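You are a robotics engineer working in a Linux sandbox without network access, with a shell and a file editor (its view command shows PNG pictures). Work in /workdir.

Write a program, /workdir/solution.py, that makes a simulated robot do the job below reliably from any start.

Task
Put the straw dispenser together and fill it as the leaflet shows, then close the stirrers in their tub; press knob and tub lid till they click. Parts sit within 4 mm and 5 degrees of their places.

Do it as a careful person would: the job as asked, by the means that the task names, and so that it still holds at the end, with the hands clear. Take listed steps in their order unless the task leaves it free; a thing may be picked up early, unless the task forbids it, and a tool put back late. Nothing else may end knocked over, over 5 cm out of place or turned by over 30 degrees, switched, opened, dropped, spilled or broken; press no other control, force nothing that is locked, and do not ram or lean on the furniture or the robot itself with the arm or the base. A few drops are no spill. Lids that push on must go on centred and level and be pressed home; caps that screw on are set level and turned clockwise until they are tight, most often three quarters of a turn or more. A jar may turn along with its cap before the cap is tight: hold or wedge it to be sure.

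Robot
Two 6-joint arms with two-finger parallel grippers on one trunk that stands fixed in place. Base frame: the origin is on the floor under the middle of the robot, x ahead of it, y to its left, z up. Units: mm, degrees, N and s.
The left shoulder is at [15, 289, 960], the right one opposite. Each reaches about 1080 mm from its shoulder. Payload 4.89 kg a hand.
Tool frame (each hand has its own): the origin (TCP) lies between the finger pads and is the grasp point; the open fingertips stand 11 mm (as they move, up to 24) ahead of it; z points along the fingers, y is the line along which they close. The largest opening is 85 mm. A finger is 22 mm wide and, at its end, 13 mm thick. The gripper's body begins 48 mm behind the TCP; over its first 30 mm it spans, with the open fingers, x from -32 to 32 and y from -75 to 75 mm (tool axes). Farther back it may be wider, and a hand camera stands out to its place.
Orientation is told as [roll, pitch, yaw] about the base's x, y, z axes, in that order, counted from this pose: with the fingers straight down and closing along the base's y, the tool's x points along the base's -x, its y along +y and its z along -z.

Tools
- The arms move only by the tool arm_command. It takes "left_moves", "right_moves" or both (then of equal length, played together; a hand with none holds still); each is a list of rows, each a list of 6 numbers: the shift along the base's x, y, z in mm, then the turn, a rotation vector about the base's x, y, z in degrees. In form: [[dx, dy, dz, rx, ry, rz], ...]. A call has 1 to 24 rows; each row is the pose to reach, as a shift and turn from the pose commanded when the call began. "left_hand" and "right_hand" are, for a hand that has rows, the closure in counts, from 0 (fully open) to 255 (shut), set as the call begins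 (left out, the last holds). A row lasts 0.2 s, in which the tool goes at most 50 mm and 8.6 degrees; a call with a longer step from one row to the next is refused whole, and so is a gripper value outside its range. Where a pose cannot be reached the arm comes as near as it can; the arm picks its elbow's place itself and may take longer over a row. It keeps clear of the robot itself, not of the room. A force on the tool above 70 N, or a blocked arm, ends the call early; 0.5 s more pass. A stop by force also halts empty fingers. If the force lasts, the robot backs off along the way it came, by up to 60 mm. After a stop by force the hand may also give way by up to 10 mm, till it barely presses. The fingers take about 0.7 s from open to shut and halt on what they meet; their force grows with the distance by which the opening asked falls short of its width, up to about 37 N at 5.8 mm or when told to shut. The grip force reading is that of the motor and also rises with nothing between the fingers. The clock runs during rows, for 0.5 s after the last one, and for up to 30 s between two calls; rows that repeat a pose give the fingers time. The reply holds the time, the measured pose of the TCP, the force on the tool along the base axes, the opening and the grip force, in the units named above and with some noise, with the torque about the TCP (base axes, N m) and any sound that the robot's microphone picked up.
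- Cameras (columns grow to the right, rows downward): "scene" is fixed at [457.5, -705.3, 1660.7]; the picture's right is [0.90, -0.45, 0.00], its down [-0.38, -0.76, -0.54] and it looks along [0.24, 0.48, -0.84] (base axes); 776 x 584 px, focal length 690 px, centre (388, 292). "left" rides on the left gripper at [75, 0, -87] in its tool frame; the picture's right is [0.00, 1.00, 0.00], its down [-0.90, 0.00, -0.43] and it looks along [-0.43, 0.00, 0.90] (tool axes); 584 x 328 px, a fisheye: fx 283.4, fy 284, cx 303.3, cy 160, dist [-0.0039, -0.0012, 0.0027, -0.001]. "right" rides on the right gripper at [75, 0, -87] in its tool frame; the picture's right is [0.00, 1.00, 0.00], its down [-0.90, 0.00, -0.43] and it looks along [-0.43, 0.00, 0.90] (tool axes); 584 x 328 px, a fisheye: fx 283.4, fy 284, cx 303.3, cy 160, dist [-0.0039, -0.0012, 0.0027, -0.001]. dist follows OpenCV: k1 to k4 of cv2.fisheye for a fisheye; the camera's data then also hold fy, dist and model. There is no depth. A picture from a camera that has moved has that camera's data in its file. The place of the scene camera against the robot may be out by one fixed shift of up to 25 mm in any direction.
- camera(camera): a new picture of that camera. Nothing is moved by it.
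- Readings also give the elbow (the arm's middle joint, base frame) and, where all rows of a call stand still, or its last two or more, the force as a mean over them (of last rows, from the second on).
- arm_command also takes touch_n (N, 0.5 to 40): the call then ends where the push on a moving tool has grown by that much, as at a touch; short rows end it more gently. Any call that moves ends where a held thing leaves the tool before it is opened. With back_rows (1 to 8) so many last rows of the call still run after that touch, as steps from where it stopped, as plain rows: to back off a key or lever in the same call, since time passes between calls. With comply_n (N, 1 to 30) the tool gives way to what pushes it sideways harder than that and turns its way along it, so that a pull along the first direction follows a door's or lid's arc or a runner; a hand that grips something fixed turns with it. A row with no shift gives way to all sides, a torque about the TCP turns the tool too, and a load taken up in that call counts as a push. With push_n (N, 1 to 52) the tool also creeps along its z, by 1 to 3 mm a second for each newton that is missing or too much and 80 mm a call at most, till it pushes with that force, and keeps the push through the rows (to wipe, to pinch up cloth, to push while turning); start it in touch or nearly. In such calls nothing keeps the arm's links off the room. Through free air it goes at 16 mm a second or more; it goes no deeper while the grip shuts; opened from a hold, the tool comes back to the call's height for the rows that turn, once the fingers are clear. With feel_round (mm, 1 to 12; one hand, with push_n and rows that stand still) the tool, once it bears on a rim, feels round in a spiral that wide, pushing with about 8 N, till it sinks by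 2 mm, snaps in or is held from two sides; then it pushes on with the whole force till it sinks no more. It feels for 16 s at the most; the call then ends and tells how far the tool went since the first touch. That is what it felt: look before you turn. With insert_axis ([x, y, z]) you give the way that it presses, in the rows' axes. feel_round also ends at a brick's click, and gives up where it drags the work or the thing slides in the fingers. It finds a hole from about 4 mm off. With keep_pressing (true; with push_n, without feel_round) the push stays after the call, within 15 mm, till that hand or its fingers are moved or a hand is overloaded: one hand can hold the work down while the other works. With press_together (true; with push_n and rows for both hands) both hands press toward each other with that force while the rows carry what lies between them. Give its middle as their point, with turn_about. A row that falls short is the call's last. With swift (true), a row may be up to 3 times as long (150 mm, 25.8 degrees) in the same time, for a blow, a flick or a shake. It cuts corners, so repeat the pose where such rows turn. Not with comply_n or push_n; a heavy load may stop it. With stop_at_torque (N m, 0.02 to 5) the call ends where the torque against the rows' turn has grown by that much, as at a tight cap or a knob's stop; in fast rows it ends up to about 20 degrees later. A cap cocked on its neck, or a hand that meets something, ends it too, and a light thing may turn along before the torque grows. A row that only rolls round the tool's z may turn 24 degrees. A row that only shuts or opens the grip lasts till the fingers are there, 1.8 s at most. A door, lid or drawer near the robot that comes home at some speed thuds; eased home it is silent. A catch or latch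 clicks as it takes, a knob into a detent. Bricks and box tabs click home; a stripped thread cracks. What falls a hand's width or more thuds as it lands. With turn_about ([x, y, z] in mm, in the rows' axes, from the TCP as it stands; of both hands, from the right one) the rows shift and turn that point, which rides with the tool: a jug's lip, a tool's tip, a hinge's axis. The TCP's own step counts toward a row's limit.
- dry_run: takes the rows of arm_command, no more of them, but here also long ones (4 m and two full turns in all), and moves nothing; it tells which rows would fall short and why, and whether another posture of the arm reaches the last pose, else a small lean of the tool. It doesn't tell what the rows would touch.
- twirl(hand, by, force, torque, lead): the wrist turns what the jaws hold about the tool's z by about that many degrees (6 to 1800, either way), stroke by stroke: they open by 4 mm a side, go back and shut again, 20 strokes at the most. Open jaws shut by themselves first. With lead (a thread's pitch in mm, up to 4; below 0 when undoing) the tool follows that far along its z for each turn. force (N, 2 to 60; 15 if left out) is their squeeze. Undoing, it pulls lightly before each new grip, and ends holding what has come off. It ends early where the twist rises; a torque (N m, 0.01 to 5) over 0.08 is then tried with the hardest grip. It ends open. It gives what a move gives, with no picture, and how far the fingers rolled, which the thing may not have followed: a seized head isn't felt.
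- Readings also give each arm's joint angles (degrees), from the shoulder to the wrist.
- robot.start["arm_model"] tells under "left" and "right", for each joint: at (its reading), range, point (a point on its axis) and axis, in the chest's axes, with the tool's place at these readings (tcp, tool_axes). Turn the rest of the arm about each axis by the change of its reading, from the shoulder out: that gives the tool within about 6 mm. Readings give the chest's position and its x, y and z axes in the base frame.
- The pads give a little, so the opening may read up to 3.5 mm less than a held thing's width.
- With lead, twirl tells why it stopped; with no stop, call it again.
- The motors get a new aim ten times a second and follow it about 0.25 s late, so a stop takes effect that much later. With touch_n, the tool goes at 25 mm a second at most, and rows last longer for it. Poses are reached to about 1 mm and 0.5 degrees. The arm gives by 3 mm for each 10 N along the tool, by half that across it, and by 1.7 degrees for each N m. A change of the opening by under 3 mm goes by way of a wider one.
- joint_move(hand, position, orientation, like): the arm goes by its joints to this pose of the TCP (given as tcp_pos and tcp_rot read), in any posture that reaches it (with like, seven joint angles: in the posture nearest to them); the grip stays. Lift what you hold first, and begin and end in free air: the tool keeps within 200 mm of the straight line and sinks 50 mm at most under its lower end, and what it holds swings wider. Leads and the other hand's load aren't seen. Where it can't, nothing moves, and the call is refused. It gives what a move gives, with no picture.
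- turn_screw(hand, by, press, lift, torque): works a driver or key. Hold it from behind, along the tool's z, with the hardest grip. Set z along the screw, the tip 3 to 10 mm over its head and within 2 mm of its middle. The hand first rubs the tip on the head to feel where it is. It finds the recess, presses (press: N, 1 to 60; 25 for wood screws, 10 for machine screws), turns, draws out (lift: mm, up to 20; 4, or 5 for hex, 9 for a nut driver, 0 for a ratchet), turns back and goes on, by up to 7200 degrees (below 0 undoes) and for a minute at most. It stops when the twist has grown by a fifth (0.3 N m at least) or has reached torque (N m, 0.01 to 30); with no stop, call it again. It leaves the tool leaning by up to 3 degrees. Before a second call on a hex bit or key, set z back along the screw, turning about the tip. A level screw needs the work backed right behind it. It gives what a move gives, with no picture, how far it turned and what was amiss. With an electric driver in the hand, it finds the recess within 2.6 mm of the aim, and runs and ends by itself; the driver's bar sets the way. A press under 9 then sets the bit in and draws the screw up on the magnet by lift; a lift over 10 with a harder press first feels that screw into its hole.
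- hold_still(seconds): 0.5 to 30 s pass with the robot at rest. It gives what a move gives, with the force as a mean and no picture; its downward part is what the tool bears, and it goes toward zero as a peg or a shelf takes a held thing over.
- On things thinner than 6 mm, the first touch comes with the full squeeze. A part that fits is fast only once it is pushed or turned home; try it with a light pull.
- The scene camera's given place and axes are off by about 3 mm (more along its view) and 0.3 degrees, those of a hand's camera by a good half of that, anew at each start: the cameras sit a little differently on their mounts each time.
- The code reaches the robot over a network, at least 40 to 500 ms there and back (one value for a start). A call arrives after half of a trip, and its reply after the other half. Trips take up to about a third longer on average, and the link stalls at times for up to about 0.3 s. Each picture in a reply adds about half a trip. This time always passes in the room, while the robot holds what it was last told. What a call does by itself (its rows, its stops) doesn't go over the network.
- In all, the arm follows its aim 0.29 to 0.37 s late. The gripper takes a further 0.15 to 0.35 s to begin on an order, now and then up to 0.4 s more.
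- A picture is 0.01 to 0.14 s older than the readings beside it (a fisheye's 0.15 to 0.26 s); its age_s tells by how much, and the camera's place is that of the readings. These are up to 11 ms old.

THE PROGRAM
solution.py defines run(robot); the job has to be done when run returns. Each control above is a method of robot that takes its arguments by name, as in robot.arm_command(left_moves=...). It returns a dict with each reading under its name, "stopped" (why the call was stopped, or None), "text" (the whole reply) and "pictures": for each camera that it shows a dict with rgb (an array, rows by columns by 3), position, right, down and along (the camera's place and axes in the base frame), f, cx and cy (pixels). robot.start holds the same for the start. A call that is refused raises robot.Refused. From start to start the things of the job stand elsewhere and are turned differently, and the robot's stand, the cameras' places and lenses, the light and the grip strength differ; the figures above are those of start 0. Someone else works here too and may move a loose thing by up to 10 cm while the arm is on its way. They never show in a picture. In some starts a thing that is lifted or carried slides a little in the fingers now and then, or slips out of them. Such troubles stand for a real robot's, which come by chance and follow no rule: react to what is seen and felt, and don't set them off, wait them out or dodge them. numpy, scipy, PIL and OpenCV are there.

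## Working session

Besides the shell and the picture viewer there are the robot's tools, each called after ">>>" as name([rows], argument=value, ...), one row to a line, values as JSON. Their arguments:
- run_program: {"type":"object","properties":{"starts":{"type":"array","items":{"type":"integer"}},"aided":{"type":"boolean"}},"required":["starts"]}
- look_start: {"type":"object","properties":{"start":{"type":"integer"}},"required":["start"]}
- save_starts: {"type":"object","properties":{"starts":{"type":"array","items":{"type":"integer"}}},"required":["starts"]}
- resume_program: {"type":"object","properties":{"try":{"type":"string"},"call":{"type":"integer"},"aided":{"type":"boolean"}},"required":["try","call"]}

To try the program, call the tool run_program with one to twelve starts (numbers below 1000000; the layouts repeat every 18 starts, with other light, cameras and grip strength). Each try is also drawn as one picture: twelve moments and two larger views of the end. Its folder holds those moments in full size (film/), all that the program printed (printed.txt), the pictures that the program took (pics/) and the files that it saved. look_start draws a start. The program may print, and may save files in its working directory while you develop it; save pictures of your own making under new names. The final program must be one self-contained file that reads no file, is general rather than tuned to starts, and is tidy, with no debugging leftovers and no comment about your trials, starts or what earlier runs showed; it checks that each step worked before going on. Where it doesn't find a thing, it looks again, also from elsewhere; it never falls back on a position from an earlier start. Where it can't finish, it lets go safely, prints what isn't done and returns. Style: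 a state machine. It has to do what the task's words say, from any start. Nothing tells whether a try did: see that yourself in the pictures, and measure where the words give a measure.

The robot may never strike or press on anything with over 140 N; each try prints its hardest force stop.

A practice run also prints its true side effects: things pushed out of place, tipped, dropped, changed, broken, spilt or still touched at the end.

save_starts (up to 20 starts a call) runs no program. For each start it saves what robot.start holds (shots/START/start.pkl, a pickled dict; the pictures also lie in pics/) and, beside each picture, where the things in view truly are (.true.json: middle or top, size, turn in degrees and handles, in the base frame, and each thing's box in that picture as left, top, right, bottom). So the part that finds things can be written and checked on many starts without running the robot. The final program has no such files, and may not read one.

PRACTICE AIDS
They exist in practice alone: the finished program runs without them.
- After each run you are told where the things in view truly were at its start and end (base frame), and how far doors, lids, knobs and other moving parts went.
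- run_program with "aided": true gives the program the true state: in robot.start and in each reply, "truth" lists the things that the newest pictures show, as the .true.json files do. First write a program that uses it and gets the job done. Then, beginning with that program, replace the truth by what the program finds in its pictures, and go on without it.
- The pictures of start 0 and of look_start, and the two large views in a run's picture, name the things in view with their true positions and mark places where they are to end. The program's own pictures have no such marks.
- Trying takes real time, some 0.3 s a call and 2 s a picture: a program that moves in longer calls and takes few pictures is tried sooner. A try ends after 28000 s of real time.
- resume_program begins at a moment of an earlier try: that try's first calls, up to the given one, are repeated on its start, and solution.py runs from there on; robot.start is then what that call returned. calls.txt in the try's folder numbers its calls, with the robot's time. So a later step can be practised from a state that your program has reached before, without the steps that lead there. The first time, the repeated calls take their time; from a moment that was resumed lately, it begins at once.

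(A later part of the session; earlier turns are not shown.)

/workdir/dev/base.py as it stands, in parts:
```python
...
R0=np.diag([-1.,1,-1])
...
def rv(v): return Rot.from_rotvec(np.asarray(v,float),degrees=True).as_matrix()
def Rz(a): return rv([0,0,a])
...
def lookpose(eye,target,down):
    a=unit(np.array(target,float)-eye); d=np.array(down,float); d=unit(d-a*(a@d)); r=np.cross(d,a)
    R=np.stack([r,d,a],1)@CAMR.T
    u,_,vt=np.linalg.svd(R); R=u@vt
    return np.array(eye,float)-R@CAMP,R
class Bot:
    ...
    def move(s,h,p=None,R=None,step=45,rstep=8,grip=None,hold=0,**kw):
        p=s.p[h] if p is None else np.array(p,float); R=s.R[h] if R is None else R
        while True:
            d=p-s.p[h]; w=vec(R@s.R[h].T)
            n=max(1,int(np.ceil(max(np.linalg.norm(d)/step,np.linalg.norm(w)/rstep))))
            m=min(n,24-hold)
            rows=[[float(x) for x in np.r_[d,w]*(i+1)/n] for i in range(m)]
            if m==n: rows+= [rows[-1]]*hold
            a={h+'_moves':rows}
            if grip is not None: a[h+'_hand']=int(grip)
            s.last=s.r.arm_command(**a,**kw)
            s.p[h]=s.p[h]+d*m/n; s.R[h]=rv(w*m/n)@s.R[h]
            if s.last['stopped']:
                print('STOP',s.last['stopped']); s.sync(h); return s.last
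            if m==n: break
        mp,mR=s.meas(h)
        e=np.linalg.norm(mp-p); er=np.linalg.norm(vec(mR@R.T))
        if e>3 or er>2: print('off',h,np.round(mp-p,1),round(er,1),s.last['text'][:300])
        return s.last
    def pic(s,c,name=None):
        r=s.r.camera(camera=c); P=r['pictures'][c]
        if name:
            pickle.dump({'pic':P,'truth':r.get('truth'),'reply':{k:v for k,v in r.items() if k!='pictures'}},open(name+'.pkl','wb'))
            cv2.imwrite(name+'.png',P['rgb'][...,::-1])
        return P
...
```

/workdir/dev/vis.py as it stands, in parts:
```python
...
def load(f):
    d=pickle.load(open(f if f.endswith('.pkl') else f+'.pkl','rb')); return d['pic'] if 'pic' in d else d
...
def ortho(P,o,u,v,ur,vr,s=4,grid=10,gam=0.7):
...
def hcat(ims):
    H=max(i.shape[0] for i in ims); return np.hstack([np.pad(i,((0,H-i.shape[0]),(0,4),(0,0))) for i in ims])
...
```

View /workdir/v/a.png

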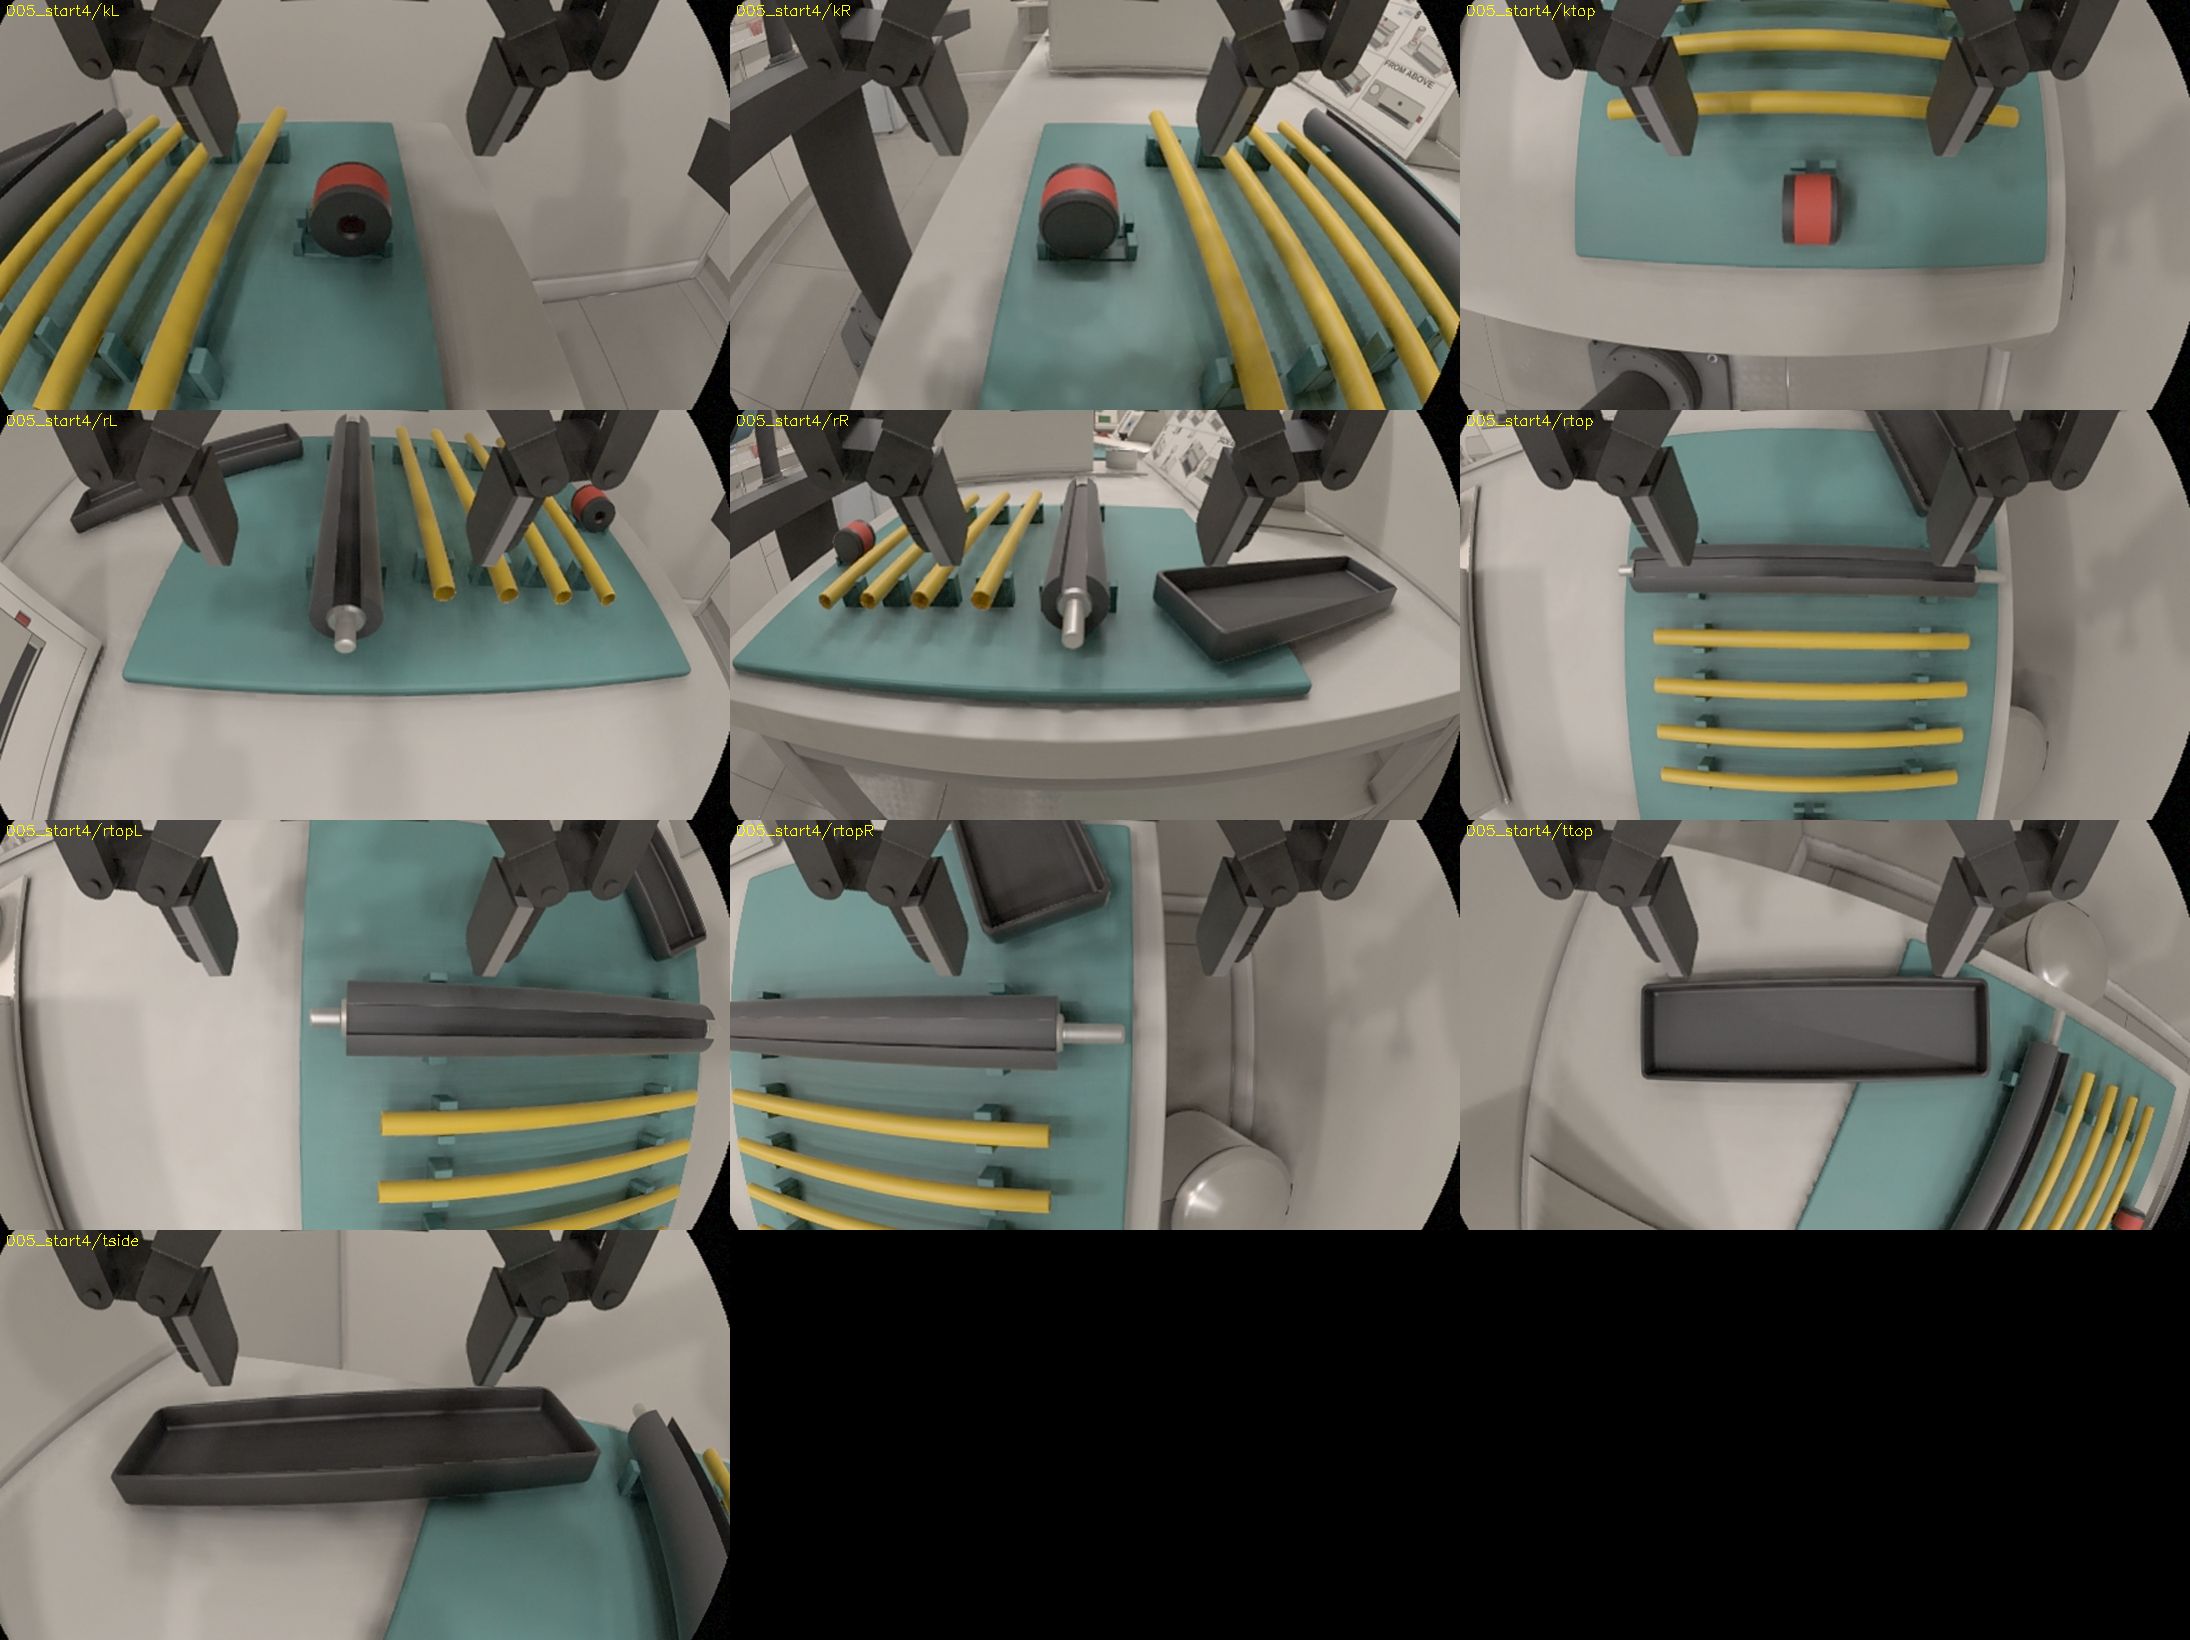

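View /workdir/v/b.png

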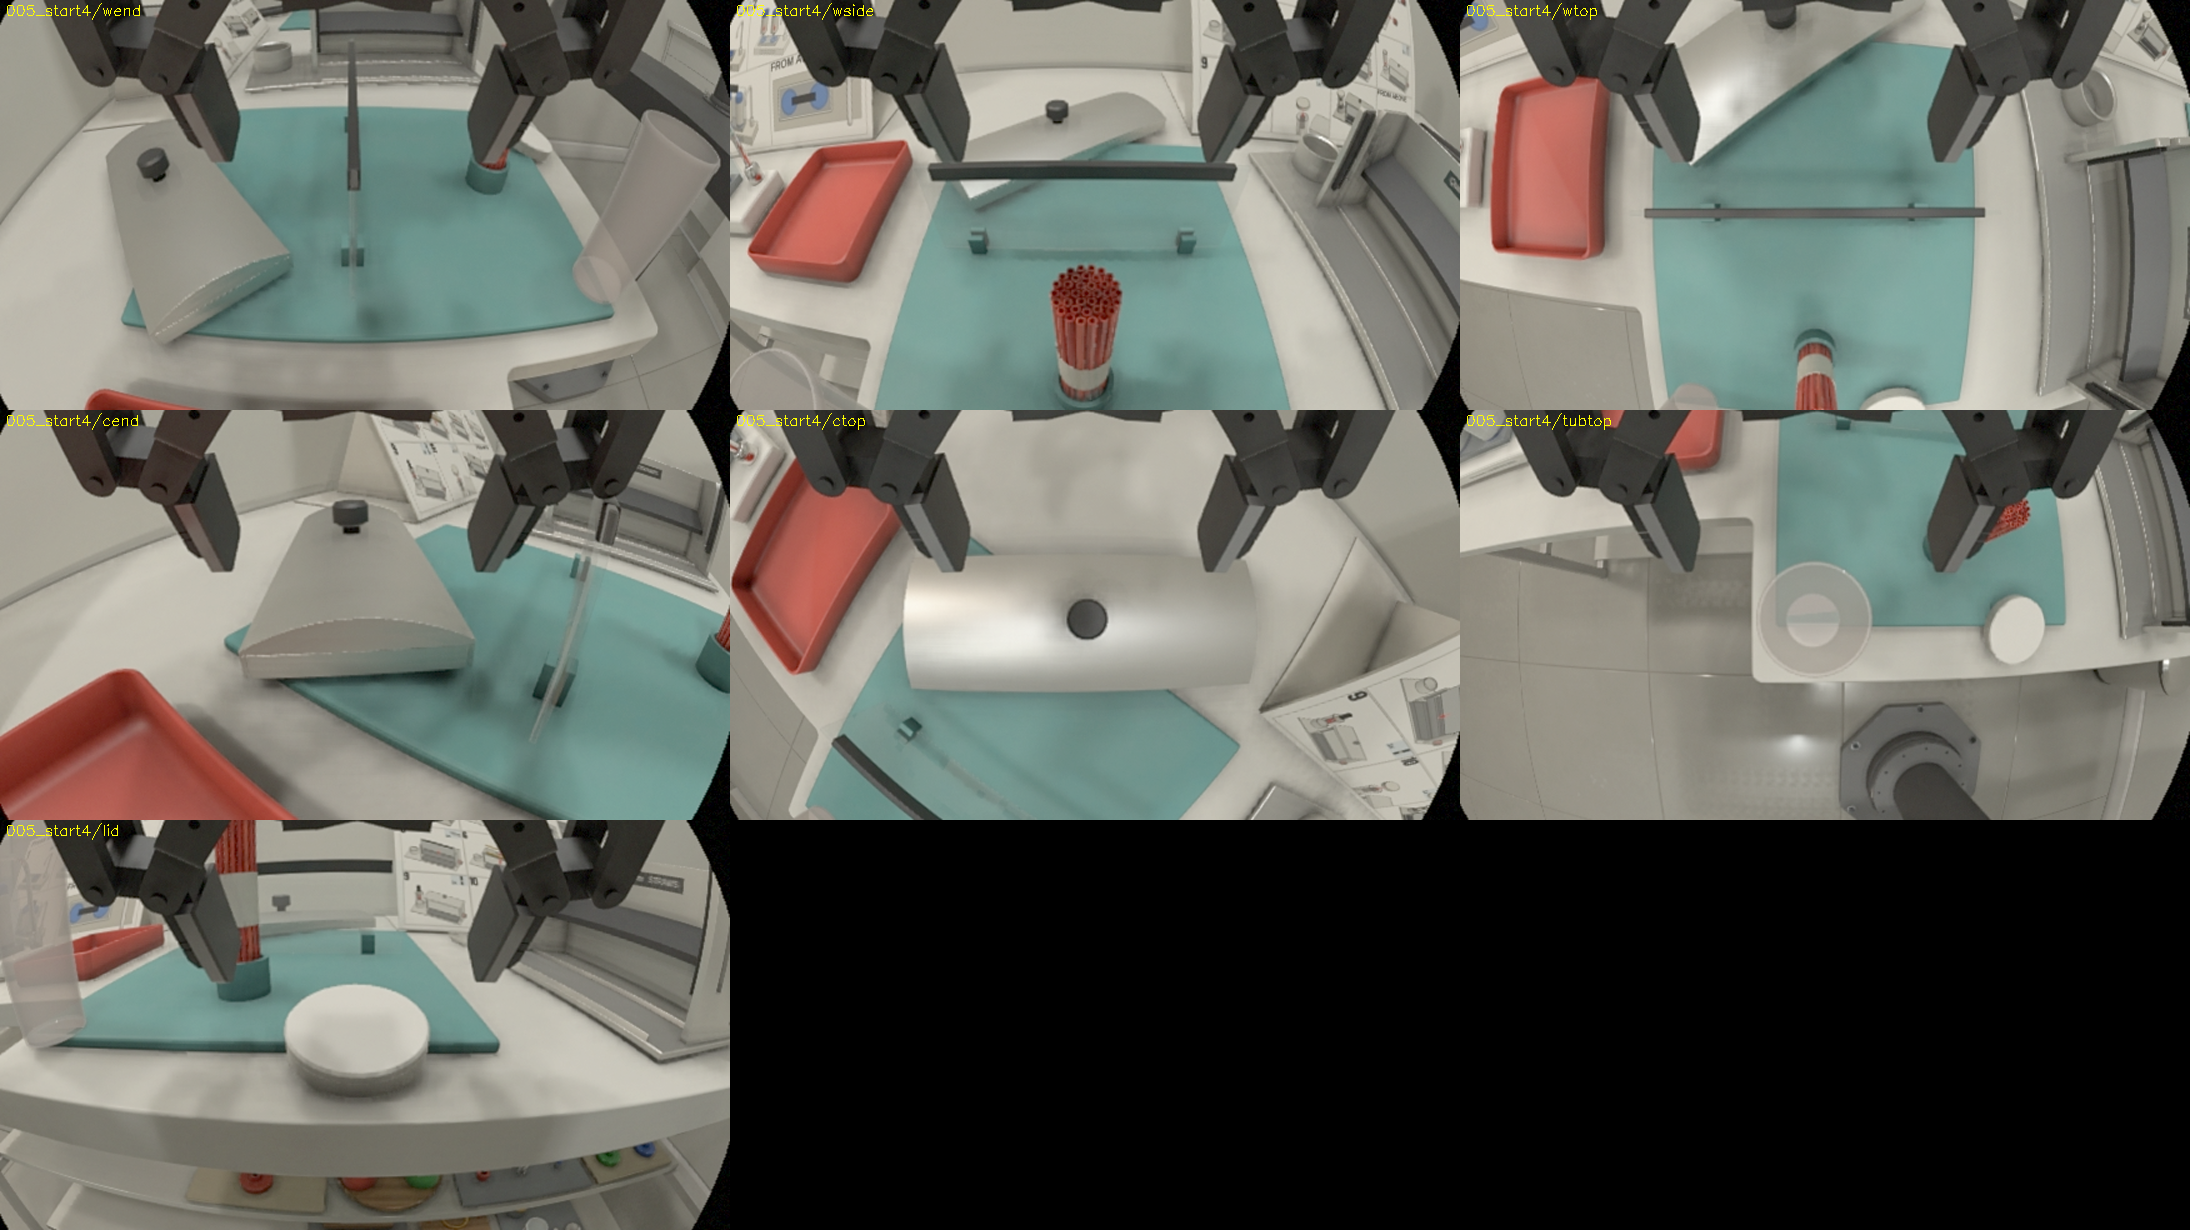

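```bash
cd /workdir; sed -i "s/        if e>3 or er>2: print('off',h,np.round(mp-p,1),round(er,1),s.last\['text'\]\[:300\])/        if e>8 or er>2: print('off',h,np.round(mp-p,1),round(er,1),[l for l in s.last['text'].split('\\\\n') if 'short' in l])/" dev/base.py
cat >> dev/base.py <<'EOF'
KNOWN=('tcp_pos','tcp_rot','ft_force','wrist_torque','opening','finger_force','joint angles','elbow','chest','joints allow')
def brief(r,h):
    ex=[l for l in r['text'].split('\n') if not any(k in l for k in KNOWN) and not l.startswith(('left' if h=='right' else 'right')+'_mean') and not l.startswith('truth')]
    return f"{r[h+'_tcp_pos']} {r[h+'_tcp_rot']} F{r[h+'_ft_force']} M{r[h+'_wrist_torque']} o{r[h+'_opening']} g{r[h+'_finger_force']} {ex}"
EOF
cat > dev/e5.py <<'EOF'
def run(robot):
    b=Bot(robot)
    T={t['name']:t for t in robot.start['truth']}
    # look at the right gripper with the left camera
    b.move('right',[560,-60,1050],R0@rv([0,0,90]),hold=3)
    p,R=lookpose(np.array([560,260,1110.]),[560,-60,1110],[0,0,1])
    b.move('left',p+[0,0,0],R,hold=3)
    print(brief(b.last,'left'))
    for g in (0,60,160,225,255):
        r=b.move('right',grip=g,hold=6); print(g,brief(r,'right')); b.pic('left','g%d'%g)
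    b.move('right',R=R0,hold=3,grip=160);print(brief(b.last,'right')); b.pic('left','side')
    b.move('left',[500,450,1100],R0,hold=3)
    c=T['dispenser case']; C=Rz(c['yaw']); o=np.array(c['centre'][:2]+[740.])
    R=Rz(7)@R0
    b.move('right',o+C@[185,20,200],R,grip=255)
    b.move('right',o+C@[185,20,125],R,hold=3)
    for n in (2,5,10,20,30):
        r=b.move('right',b.p['right']+C@[-20,0,0],step=2,touch_n=n); print(n,brief(r,'right'))
        r=robot.hold_still(seconds=0.6); print(brief(r,'right'))
        b.pic('scene','s%d'%n)
    b.move('right',b.p['right']+C@[10,0,50])
EOF
cat dev/base.py dev/e5.py > solution.py
```

```text
(no output)
```

>>> run_program(starts=[4])

```text
start 4: the program crashed; ended at 0 s after 0 calls; force stops 0; side effects: none; picture: runs/006_start4/film.png
truly, at the start (base frame, mm): dispenser case middle [620.0, -68.0, 802.0], turned -173.0 degrees; jumbo straw middle [638.0, -456.0, 767.0], turned 179.0 degrees; jumbo straw middle [607.0, -456.0, 767.0], turned 179.0 degrees; jumbo straw middle [576.0, -455.0, 767.0], turned 179.0 degrees; jumbo straw middle [545.0, -454.0, 767.0], turned 179.0 degrees; straw trough middle [825.0, -519.0, 754.0], turned -160.0 degrees; grooved roller middle [681.0, -457.0, 766.0], turned -1.0 degrees; dispenser window middle [640.0, 205.0, 790.0], turned -90.0 degrees; dispenser cover middle [787.0, 230.0, 771.0], turned 128.0 degrees; slim stirrer tub middle [470.0, 311.0, 807.0], turned -160.0 degrees; stirrer bundle middle [530.0, 205.0, 805.0], turned -90.0 degrees; roller knob middle [499.0, -453.0, 765.0], turned -1.0 degrees; slim tub lid middle [462.0, 137.0, 753.0], turned 111.0 degrees; straw parts board middle [630.0, -456.0, 753.0], turned -91.0 degrees; tub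 parts board middle [625.0, 205.0, 755.0], turned -90.0 degrees
truly, at the end (base frame, mm): dispenser case middle [620.0, -68.0, 802.0], turned -173.0 degrees; jumbo straw middle [638.0, -456.0, 767.0], turned 179.0 degrees; jumbo straw middle [607.0, -456.0, 767.0], turned 179.0 degrees; jumbo straw middle [576.0, -455.0, 767.0], turned 179.0 degrees; jumbo straw middle [545.0, -454.0, 767.0], turned 179.0 degrees; straw trough middle [825.0, -519.0, 754.0], turned -160.0 degrees; grooved roller middle [681.0, -457.0, 766.0], turned -1.0 degrees; dispenser window middle [640.0, 205.0, 790.0], turned -90.0 degrees; dispenser cover middle [787.0, 230.0, 771.0], turned 128.0 degrees; slim stirrer tub middle [470.0, 311.0, 807.0], turned -160.0 degrees; stirrer bundle middle [530.0, 205.0, 805.0], turned -90.0 degrees; roller knob middle [499.0, -453.0, 765.0], turned -1.0 degrees; slim tub lid middle [462.0, 137.0, 753.0], turned 111.0 degrees; straw parts board middle [630.0, -456.0, 753.0], turned -91.0 degrees; tub parts board middle [625.0, 205.0, 755.0], turned -90.0 degrees
Traceback (most recent call last):
  File "solution.py", line 76, in run
    T={t['name']:t for t in robot.start['truth']}
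                            ~~~~~~~~~~~^^^^^^^^^
KeyError: 'truth'
```

>>> run_program(starts=[4], aided=true)

```text
start 4: the program ran to its end; ended at 54 s after 33 calls; force stops 0; side effects: none; picture: runs/007_start4/film.png
truly, at the start (base frame, mm): dispenser case middle [620.0, -68.0, 802.0], turned -173.0 degrees; jumbo straw middle [638.0, -456.0, 767.0], turned 179.0 degrees; jumbo straw middle [607.0, -456.0, 767.0], turned 179.0 degrees; jumbo straw middle [576.0, -455.0, 767.0], turned 179.0 degrees; jumbo straw middle [545.0, -454.0, 767.0], turned 179.0 degrees; straw trough middle [825.0, -519.0, 754.0], turned -160.0 degrees; grooved roller middle [681.0, -457.0, 766.0], turned -1.0 degrees; dispenser window middle [640.0, 205.0, 790.0], turned -90.0 degrees; dispenser cover middle [787.0, 230.0, 771.0], turned 128.0 degrees; slim stirrer tub middle [470.0, 311.0, 807.0], turned -160.0 degrees; stirrer bundle middle [530.0, 205.0, 805.0], turned -90.0 degrees; roller knob middle [499.0, -453.0, 765.0], turned -1.0 degrees; slim tub lid middle [462.0, 137.0, 753.0], turned 111.0 degrees; straw parts board middle [630.0, -456.0, 753.0], turned -91.0 degrees; tub parts board middle [625.0, 205.0, 755.0], turned -90.0 degrees
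truly, at the end (base frame, mm): dispenser case middle [656.0, -64.0, 802.0], turned -173.0 degrees; jumbo straw middle [638.0, -456.0, 767.0], turned 179.0 degrees; jumbo straw middle [607.0, -456.0, 767.0], turned 179.0 degrees; jumbo straw middle [576.0, -455.0, 767.0], turned 179.0 degrees; jumbo straw middle [545.0, -454.0, 767.0], turned 179.0 degrees; straw trough middle [825.0, -519.0, 754.0], turned -160.0 degrees; grooved roller middle [681.0, -457.0, 766.0], turned -1.0 degrees; dispenser window middle [640.0, 205.0, 790.0], turned -90.0 degrees; dispenser cover middle [787.0, 230.0, 771.0], turned 128.0 degrees; slim stirrer tub middle [470.0, 311.0, 807.0], turned -160.0 degrees; stirrer bundle middle [530.0, 205.0, 805.0], turned -90.0 degrees; roller knob middle [499.0, -453.0, 765.0], turned -1.0 degrees; slim tub lid middle [462.0, 137.0, 753.0], turned 111.0 degrees; tub parts board middle [625.0, 205.0, 755.0], turned -90.0 degrees; fresh cartridge middle [690.0, 668.0, 825.0], turned -90.0 degrees; scrap tray middle [685.0, 460.0, 755.0], turned -90.0 degrees
50.6] [-0.1, -0.2, -90.0] F[-0.1, 0.7, -0.5] M[0.01, 0.01, -0.02] o0.0 g33.4 ['t: 22.0', 'right_mean force: [0.06, -0.05, -0.08]']
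[559.7, -60.0, 1050.6] [0.0, 0.1, -0.2] F[-0.1, -0.2, 1.0] M[0.01, -0.04, -0.02] o32.0 g0.1 ['t: 26.1', 'right_mean force: [-0.04, 0.04, 0.04]']
STOP stopped in row 9 (right hand): the force on the tool changed by as much as was asked; the commanded pose now lies on the row's line, as far along as the tool got
2 [452.0, -108.7, 864.5] [0.1, 0.2, 6.8] F[0.6, -0.4, -0.3] M[0.03, -0.04, 0.0] o0.0 g36.2 ['t: 36.6', "stopped in row 9 (right hand): the force on the tool changed by as much as was asked; the commanded pose now lies on the row's line, as far along as the tool got"]
[451.8, -108.8, 864.6] [0.1, 0.2, 6.8] F[-0.4, -0.5, -0.3] M[0.04, -0.05, 0.02] o0.0 g36.0 ['t: 37.9', 'right_mean force: [-0.15, -0.11, 0.34]']
STOP stopped in row 3 (right hand): the force on the tool changed by as much as was asked; the commanded pose now lies on the row's line, as far along as the tool got
5 [451.7, -108.0, 864.4] [0.1, 0.2, 6.8] F[-0.8, -0.1, -0.2] M[0.0, 0.02, 0.0] o0.0 g36.2 ['t: 39.5', "stopped in row 3 (right hand): the force on the tool changed by as much as was asked; the commanded pose now lies on the row's line, as far along as the tool got"]
[451.7, -108.0, 864.4] [0.1, 0.2, 6.8] F[0.0, 0.3, 0.1] M[0.02, 0.05, -0.01] o0.0 g35.8 ['t: 40.7', 'right_mean force: [-0.1, -0.06, -0.28]']
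STOP stopped in row 3 (right hand): the force on the tool changed by as much as was asked; the commanded pose now lies on the row's line, as far along as the tool got
10 [452.2, -108.2, 864.3] [0.1, 0.2, 6.8] F[-0.6, 0.0, 0.2] M[-0.04, 0.0, 0.02] o0.0 g36.1 ['t: 42.4', "stopped in row 3 (right hand): the force on the tool changed by as much as was asked; the commanded pose now lies on the row's line, as far along as the tool got"]
[452.0, -108.2, 864.4] [0.1, 0.2, 6.8] F[-0.5, 0.2, 0.0] M[0.03, 0.03, 0.02] o0.0 g36.9 ['t: 43.7', 'right_mean force: [0.03, -0.15, -0.1]']
20 [469.8, -105.8, 864.9] [0.1, 0.3, 6.9] F[-8.4, 0.6, 0.4] M[-0.02, 0.01, 0.03] o0.0 g35.5 ['t: 46.8']
[469.8, -105.8, 864.9] [0.1, 0.3, 6.9] F[-7.2, 0.3, 0.1] M[0.0, -0.01, 0.03] o0.0 g34.9 ['t: 48.1', 'right_mean force: [-7.83, 0.8, 0.58]']
30 [487.7, -102.9, 865.2] [0.1, 0.5, 6.9] F[-10.7, -1.4, 2.1] M[0.0, -0.03, 0.04] o0.0 g35.3 ['t: 51.4']
[487.7, -102.9, 865.2] [0.1, 0.4, 6.9] F[-9.6, -0.5, 0.3] M[0.01, 0.0, -0.02] o0.0 g34.3 ['t: 52.7', 'right_mean force: [-11.03, -1.41, 0.8]']
```

```bash
cd /workdir; d=$(ls -d runs/* | tail -1); cut -c1-260 $d/printed.txt | head -8; cat > /tmp/a.py <<EOF
import sys; sys.path.insert(0,'/workdir/dev')
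from vis import *
d='$d/'
o=np.array([560,-60,1050.])
A=[ortho(load(d+n),o,[-1,0,0],[0,0,1],(-90,90),(-30,150),3,gam=0.45) for n in ('g0','g60','g225')]
A.append(ortho(load(d+'side'),o,[-1,0,0],[0,0,1],(-70,130),(-30,150),3,gam=0.45))
cv2.imwrite('v/a.png',hcat(A))
EOF
python3 /tmp/a.py
```

```text
[560.3, 149.3, 1139.3] [0.0, -64.5, -89.8] F[0.8, -0.4, 0.0] M[-0.03, -0.05, -0.01] o85.2 g0.0 ['t: 8.0', 'left_mean force: [-0.16, 0.12, 0.15]']
0 [560.3, -62.3, 1050.6] [-0.1, -0.2, -90.0] F[1.1, 0.2, 0.6] M[0.03, -0.02, -0.01] o85.2 g0.1 ['t: 10.2', 'right_mean force: [0.15, 0.18, -0.02]']
60 [560.3, -62.4, 1050.6] [-0.1, -0.2, -90.0] F[0.2, 0.1, 0.0] M[0.0, 0.02, -0.01] o65.1 g0.0 ['t: 13.2', 'right_mean force: [0.04, 0.02, -0.05]']
160 [560.3, -62.4, 1050.6] [-0.1, -0.2, -90.0] F[-0.6, -0.2, -1.1] M[0.01, -0.01, -0.03] o32.2 g0.0 ['t: 16.0', 'right_mean force: [0.09, 0.06, -0.22]']
225 [560.3, -62.4, 1050.6] [-0.1, -0.2, -90.0] F[-0.4, -0.4, 0.1] M[0.01, -0.02, -0.03] o10.4 g0.0 ['t: 19.1', 'right_mean force: [-0.02, -0.12, 0.02]']
255 [560.3, -62.4, 1050.6] [-0.1, -0.2, -90.0] F[-0.1, 0.7, -0.5] M[0.01, 0.01, -0.02] o0.0 g33.4 ['t: 22.0', 'right_mean force: [0.06, -0.05, -0.08]']
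[559.7, -60.0, 1050.6] [0.0, 0.1, -0.2] F[-0.1, -0.2, 1.0] M[0.01, -0.04, -0.02] o32.0 g0.1 ['t: 26.1', 'right_mean force: [-0.04, 0.04, 0.04]']
STOP stopped in row 9 (right hand): the force on the tool changed by as much as was asked; the commanded pose now lies on the row's line, as far along as the tool got
```

View /workdir/v/a.png

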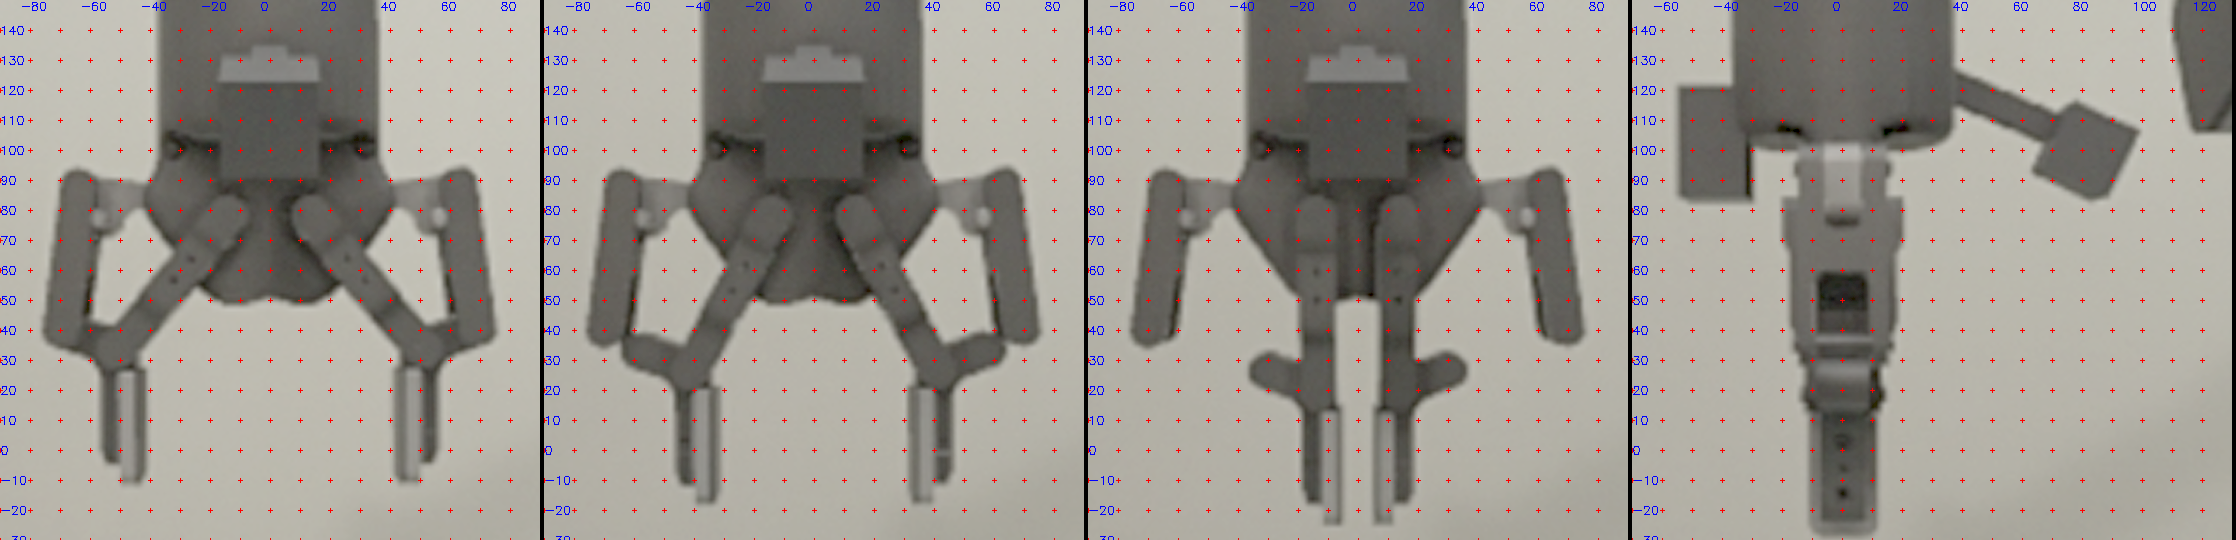

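```bash
cd /workdir; sed -i "s/print('STOP',s.last\['stopped'\])/print('STOP',s.last['stopped'][:90])/" dev/base.py
cat > dev/e6.py <<'EOF'
def tr(robot,names):
    r=robot.camera(camera='scene')
    for t in r['truth']:
        if any(n in t['name'] for n in names): print('   T',t['name'],t['centre'],t['yaw'],t['tilt'],t['foot_top_z'])
def run(robot):
    b=Bot(robot)
    T={t['name']:t for t in robot.start['truth']}
    b.move('left',[450,500,1100])
    c=T['dispenser case']; C=Rz(c['yaw']); o=np.array(c['centre'][:2]+[740.])
    R=Rz(c['yaw']+180)@R0
    b.move('right',o+C@[25,56,200],R,grip=150)
    r=b.move('right',o+C@[25,56,110],R,hold=3); print(brief(r,'right'))
    r=b.move('right',grip=255,hold=6); print(brief(r,'right'))
    r=b.move('right',b.p['right']+[0,0,40],step=5,hold=3); print(brief(r,'right')); tr(robot,['case'])
    b.pic('right','held')
    C=Rz(-90); o=np.array([600,-90,780.])
    r=b.move('right',o+C@[25,56,110],Rz(90)@R0,step=10,rstep=4,hold=3); print(brief(r,'right')); tr(robot,['case'])
    r=b.move('right',b.p['right']-[0,0,40],step=5,hold=3); print(brief(r,'right'))
    r=b.move('right',grip=150,hold=5); print(brief(r,'right'))
    r=b.move('right',b.p['right']+[0,0,150]); tr(robot,['case'])
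EOF
cat dev/base.py dev/e6.py > solution.py
```

```text
(no output)
```

>>> run_program(starts=[4], aided=true)

```text
start 4: the program ran to its end; ended at 28 s after 13 calls; force stops 0; side effects: station tub lid on the floor; picture: runs/008_start4/film.png
truly, at the start (base frame, mm): dispenser case middle [620.0, -68.0, 802.0], turned -173.0 degrees; jumbo straw middle [638.0, -456.0, 767.0], turned 179.0 degrees; jumbo straw middle [607.0, -456.0, 767.0], turned 179.0 degrees; jumbo straw middle [576.0, -455.0, 767.0], turned 179.0 degrees; jumbo straw middle [545.0, -454.0, 767.0], turned 179.0 degrees; straw trough middle [825.0, -519.0, 754.0], turned -160.0 degrees; grooved roller middle [681.0, -457.0, 766.0], turned -1.0 degrees; dispenser window middle [640.0, 205.0, 790.0], turned -90.0 degrees; dispenser cover middle [787.0, 230.0, 771.0], turned 128.0 degrees; slim stirrer tub middle [470.0, 311.0, 807.0], turned -160.0 degrees; stirrer bundle middle [530.0, 205.0, 805.0], turned -90.0 degrees; roller knob middle [499.0, -453.0, 765.0], turned -1.0 degrees; slim tub lid middle [462.0, 137.0, 753.0], turned 111.0 degrees; straw parts board middle [630.0, -456.0, 753.0], turned -91.0 degrees; tub parts board middle [625.0, 205.0, 755.0], turned -90.0 degrees
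truly, at the end (base frame, mm): dispenser case middle [601.0, -87.0, 805.0], turned -90.0 degrees; jumbo straw middle [638.0, -456.0, 767.0], turned 179.0 degrees; jumbo straw middle [607.0, -456.0, 767.0], turned 179.0 degrees; jumbo straw middle [576.0, -455.0, 767.0], turned 179.0 degrees; jumbo straw middle [545.0, -454.0, 767.0], turned 179.0 degrees; straw trough middle [825.0, -519.0, 754.0], turned -160.0 degrees; grooved roller middle [681.0, -457.0, 766.0], turned -1.0 degrees; dispenser window middle [609.0, 214.0, 790.0], turned -96.0 degrees; dispenser cover middle [760.0, 223.0, 771.0], turned 122.0 degrees; slim stirrer tub middle [453.0, 338.0, 807.0], turned -166.0 degrees; stirrer bundle middle [501.0, 225.0, 805.0], turned -96.0 degrees; roller knob middle [499.0, -453.0, 765.0], turned -1.0 degrees; slim tub lid middle [309.0, 190.0, 6.0], turned 52.0 degrees; dispenser leaflet middle [910.0, -135.0, 873.0], turned -90.0 degrees; fresh cartridge middle [690.0, 668.0, 825.0], turned -90.0 degrees; filter hood middle [690.0, 705.0, 839.0], turned -90.0 degrees
[599.3, -124.8, 851.7] [0.1, -0.2, 6.8] F[0.6, -0.4, -0.3] M[0.01, 0.02, 0.03] o35.4 g0.1 ['t: 6.8', 'right_mean force: [0.28, 0.04, -0.12]']
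[599.4, -126.5, 851.7] [-0.2, -0.2, 7.0] F[-0.2, -5.2, 1.3] M[-0.13, 0.02, 0.11] o4.2 g41.7 ['t: 9.8', 'right_mean force: [0.0, -4.19, 0.55]']
[602.1, -126.6, 889.8] [-0.1, 0.1, 7.0] F[-0.2, -0.9, -13.8] M[-0.47, 0.0, 0.02] o4.2 g42.2 ['t: 12.8', 'right_mean force: [-0.02, 0.41, -13.16]']
   T dispenser case [623.0, -68.0, 840.0] -173.0 1 [776.0, 903.0]
[657.4, -115.2, 889.3] [0.0, 0.1, 89.7] F[-0.2, 0.7, -13.8] M[-0.06, -0.43, -0.02] o4.2 g41.9 ['t: 19.0', 'right_mean force: [0.14, -0.12, -13.32]', 'heard: thud']
   T dispenser case [602.0, -87.0, 839.0] -90.0 1 [775.0, 903.0]
[657.1, -115.4, 854.2] [0.3, -0.7, 90.1] F[3.1, -2.8, -2.7] M[0.25, -0.09, 0.0] o4.2 g41.5 ['t: 22.3', 'right_mean force: [2.28, -2.5, -3.67]']
[657.2, -115.5, 854.2] [0.5, -0.7, 90.1] F[0.0, 0.5, -0.3] M[-0.01, -0.01, 0.03] o34.7 g0.1 ['t: 25.6', 'right_mean force: [-0.12, -0.08, -1.3]']
   T dispenser case [601.0, -87.0, 805.0] -90.0 1 [740.0, 870.0]
```

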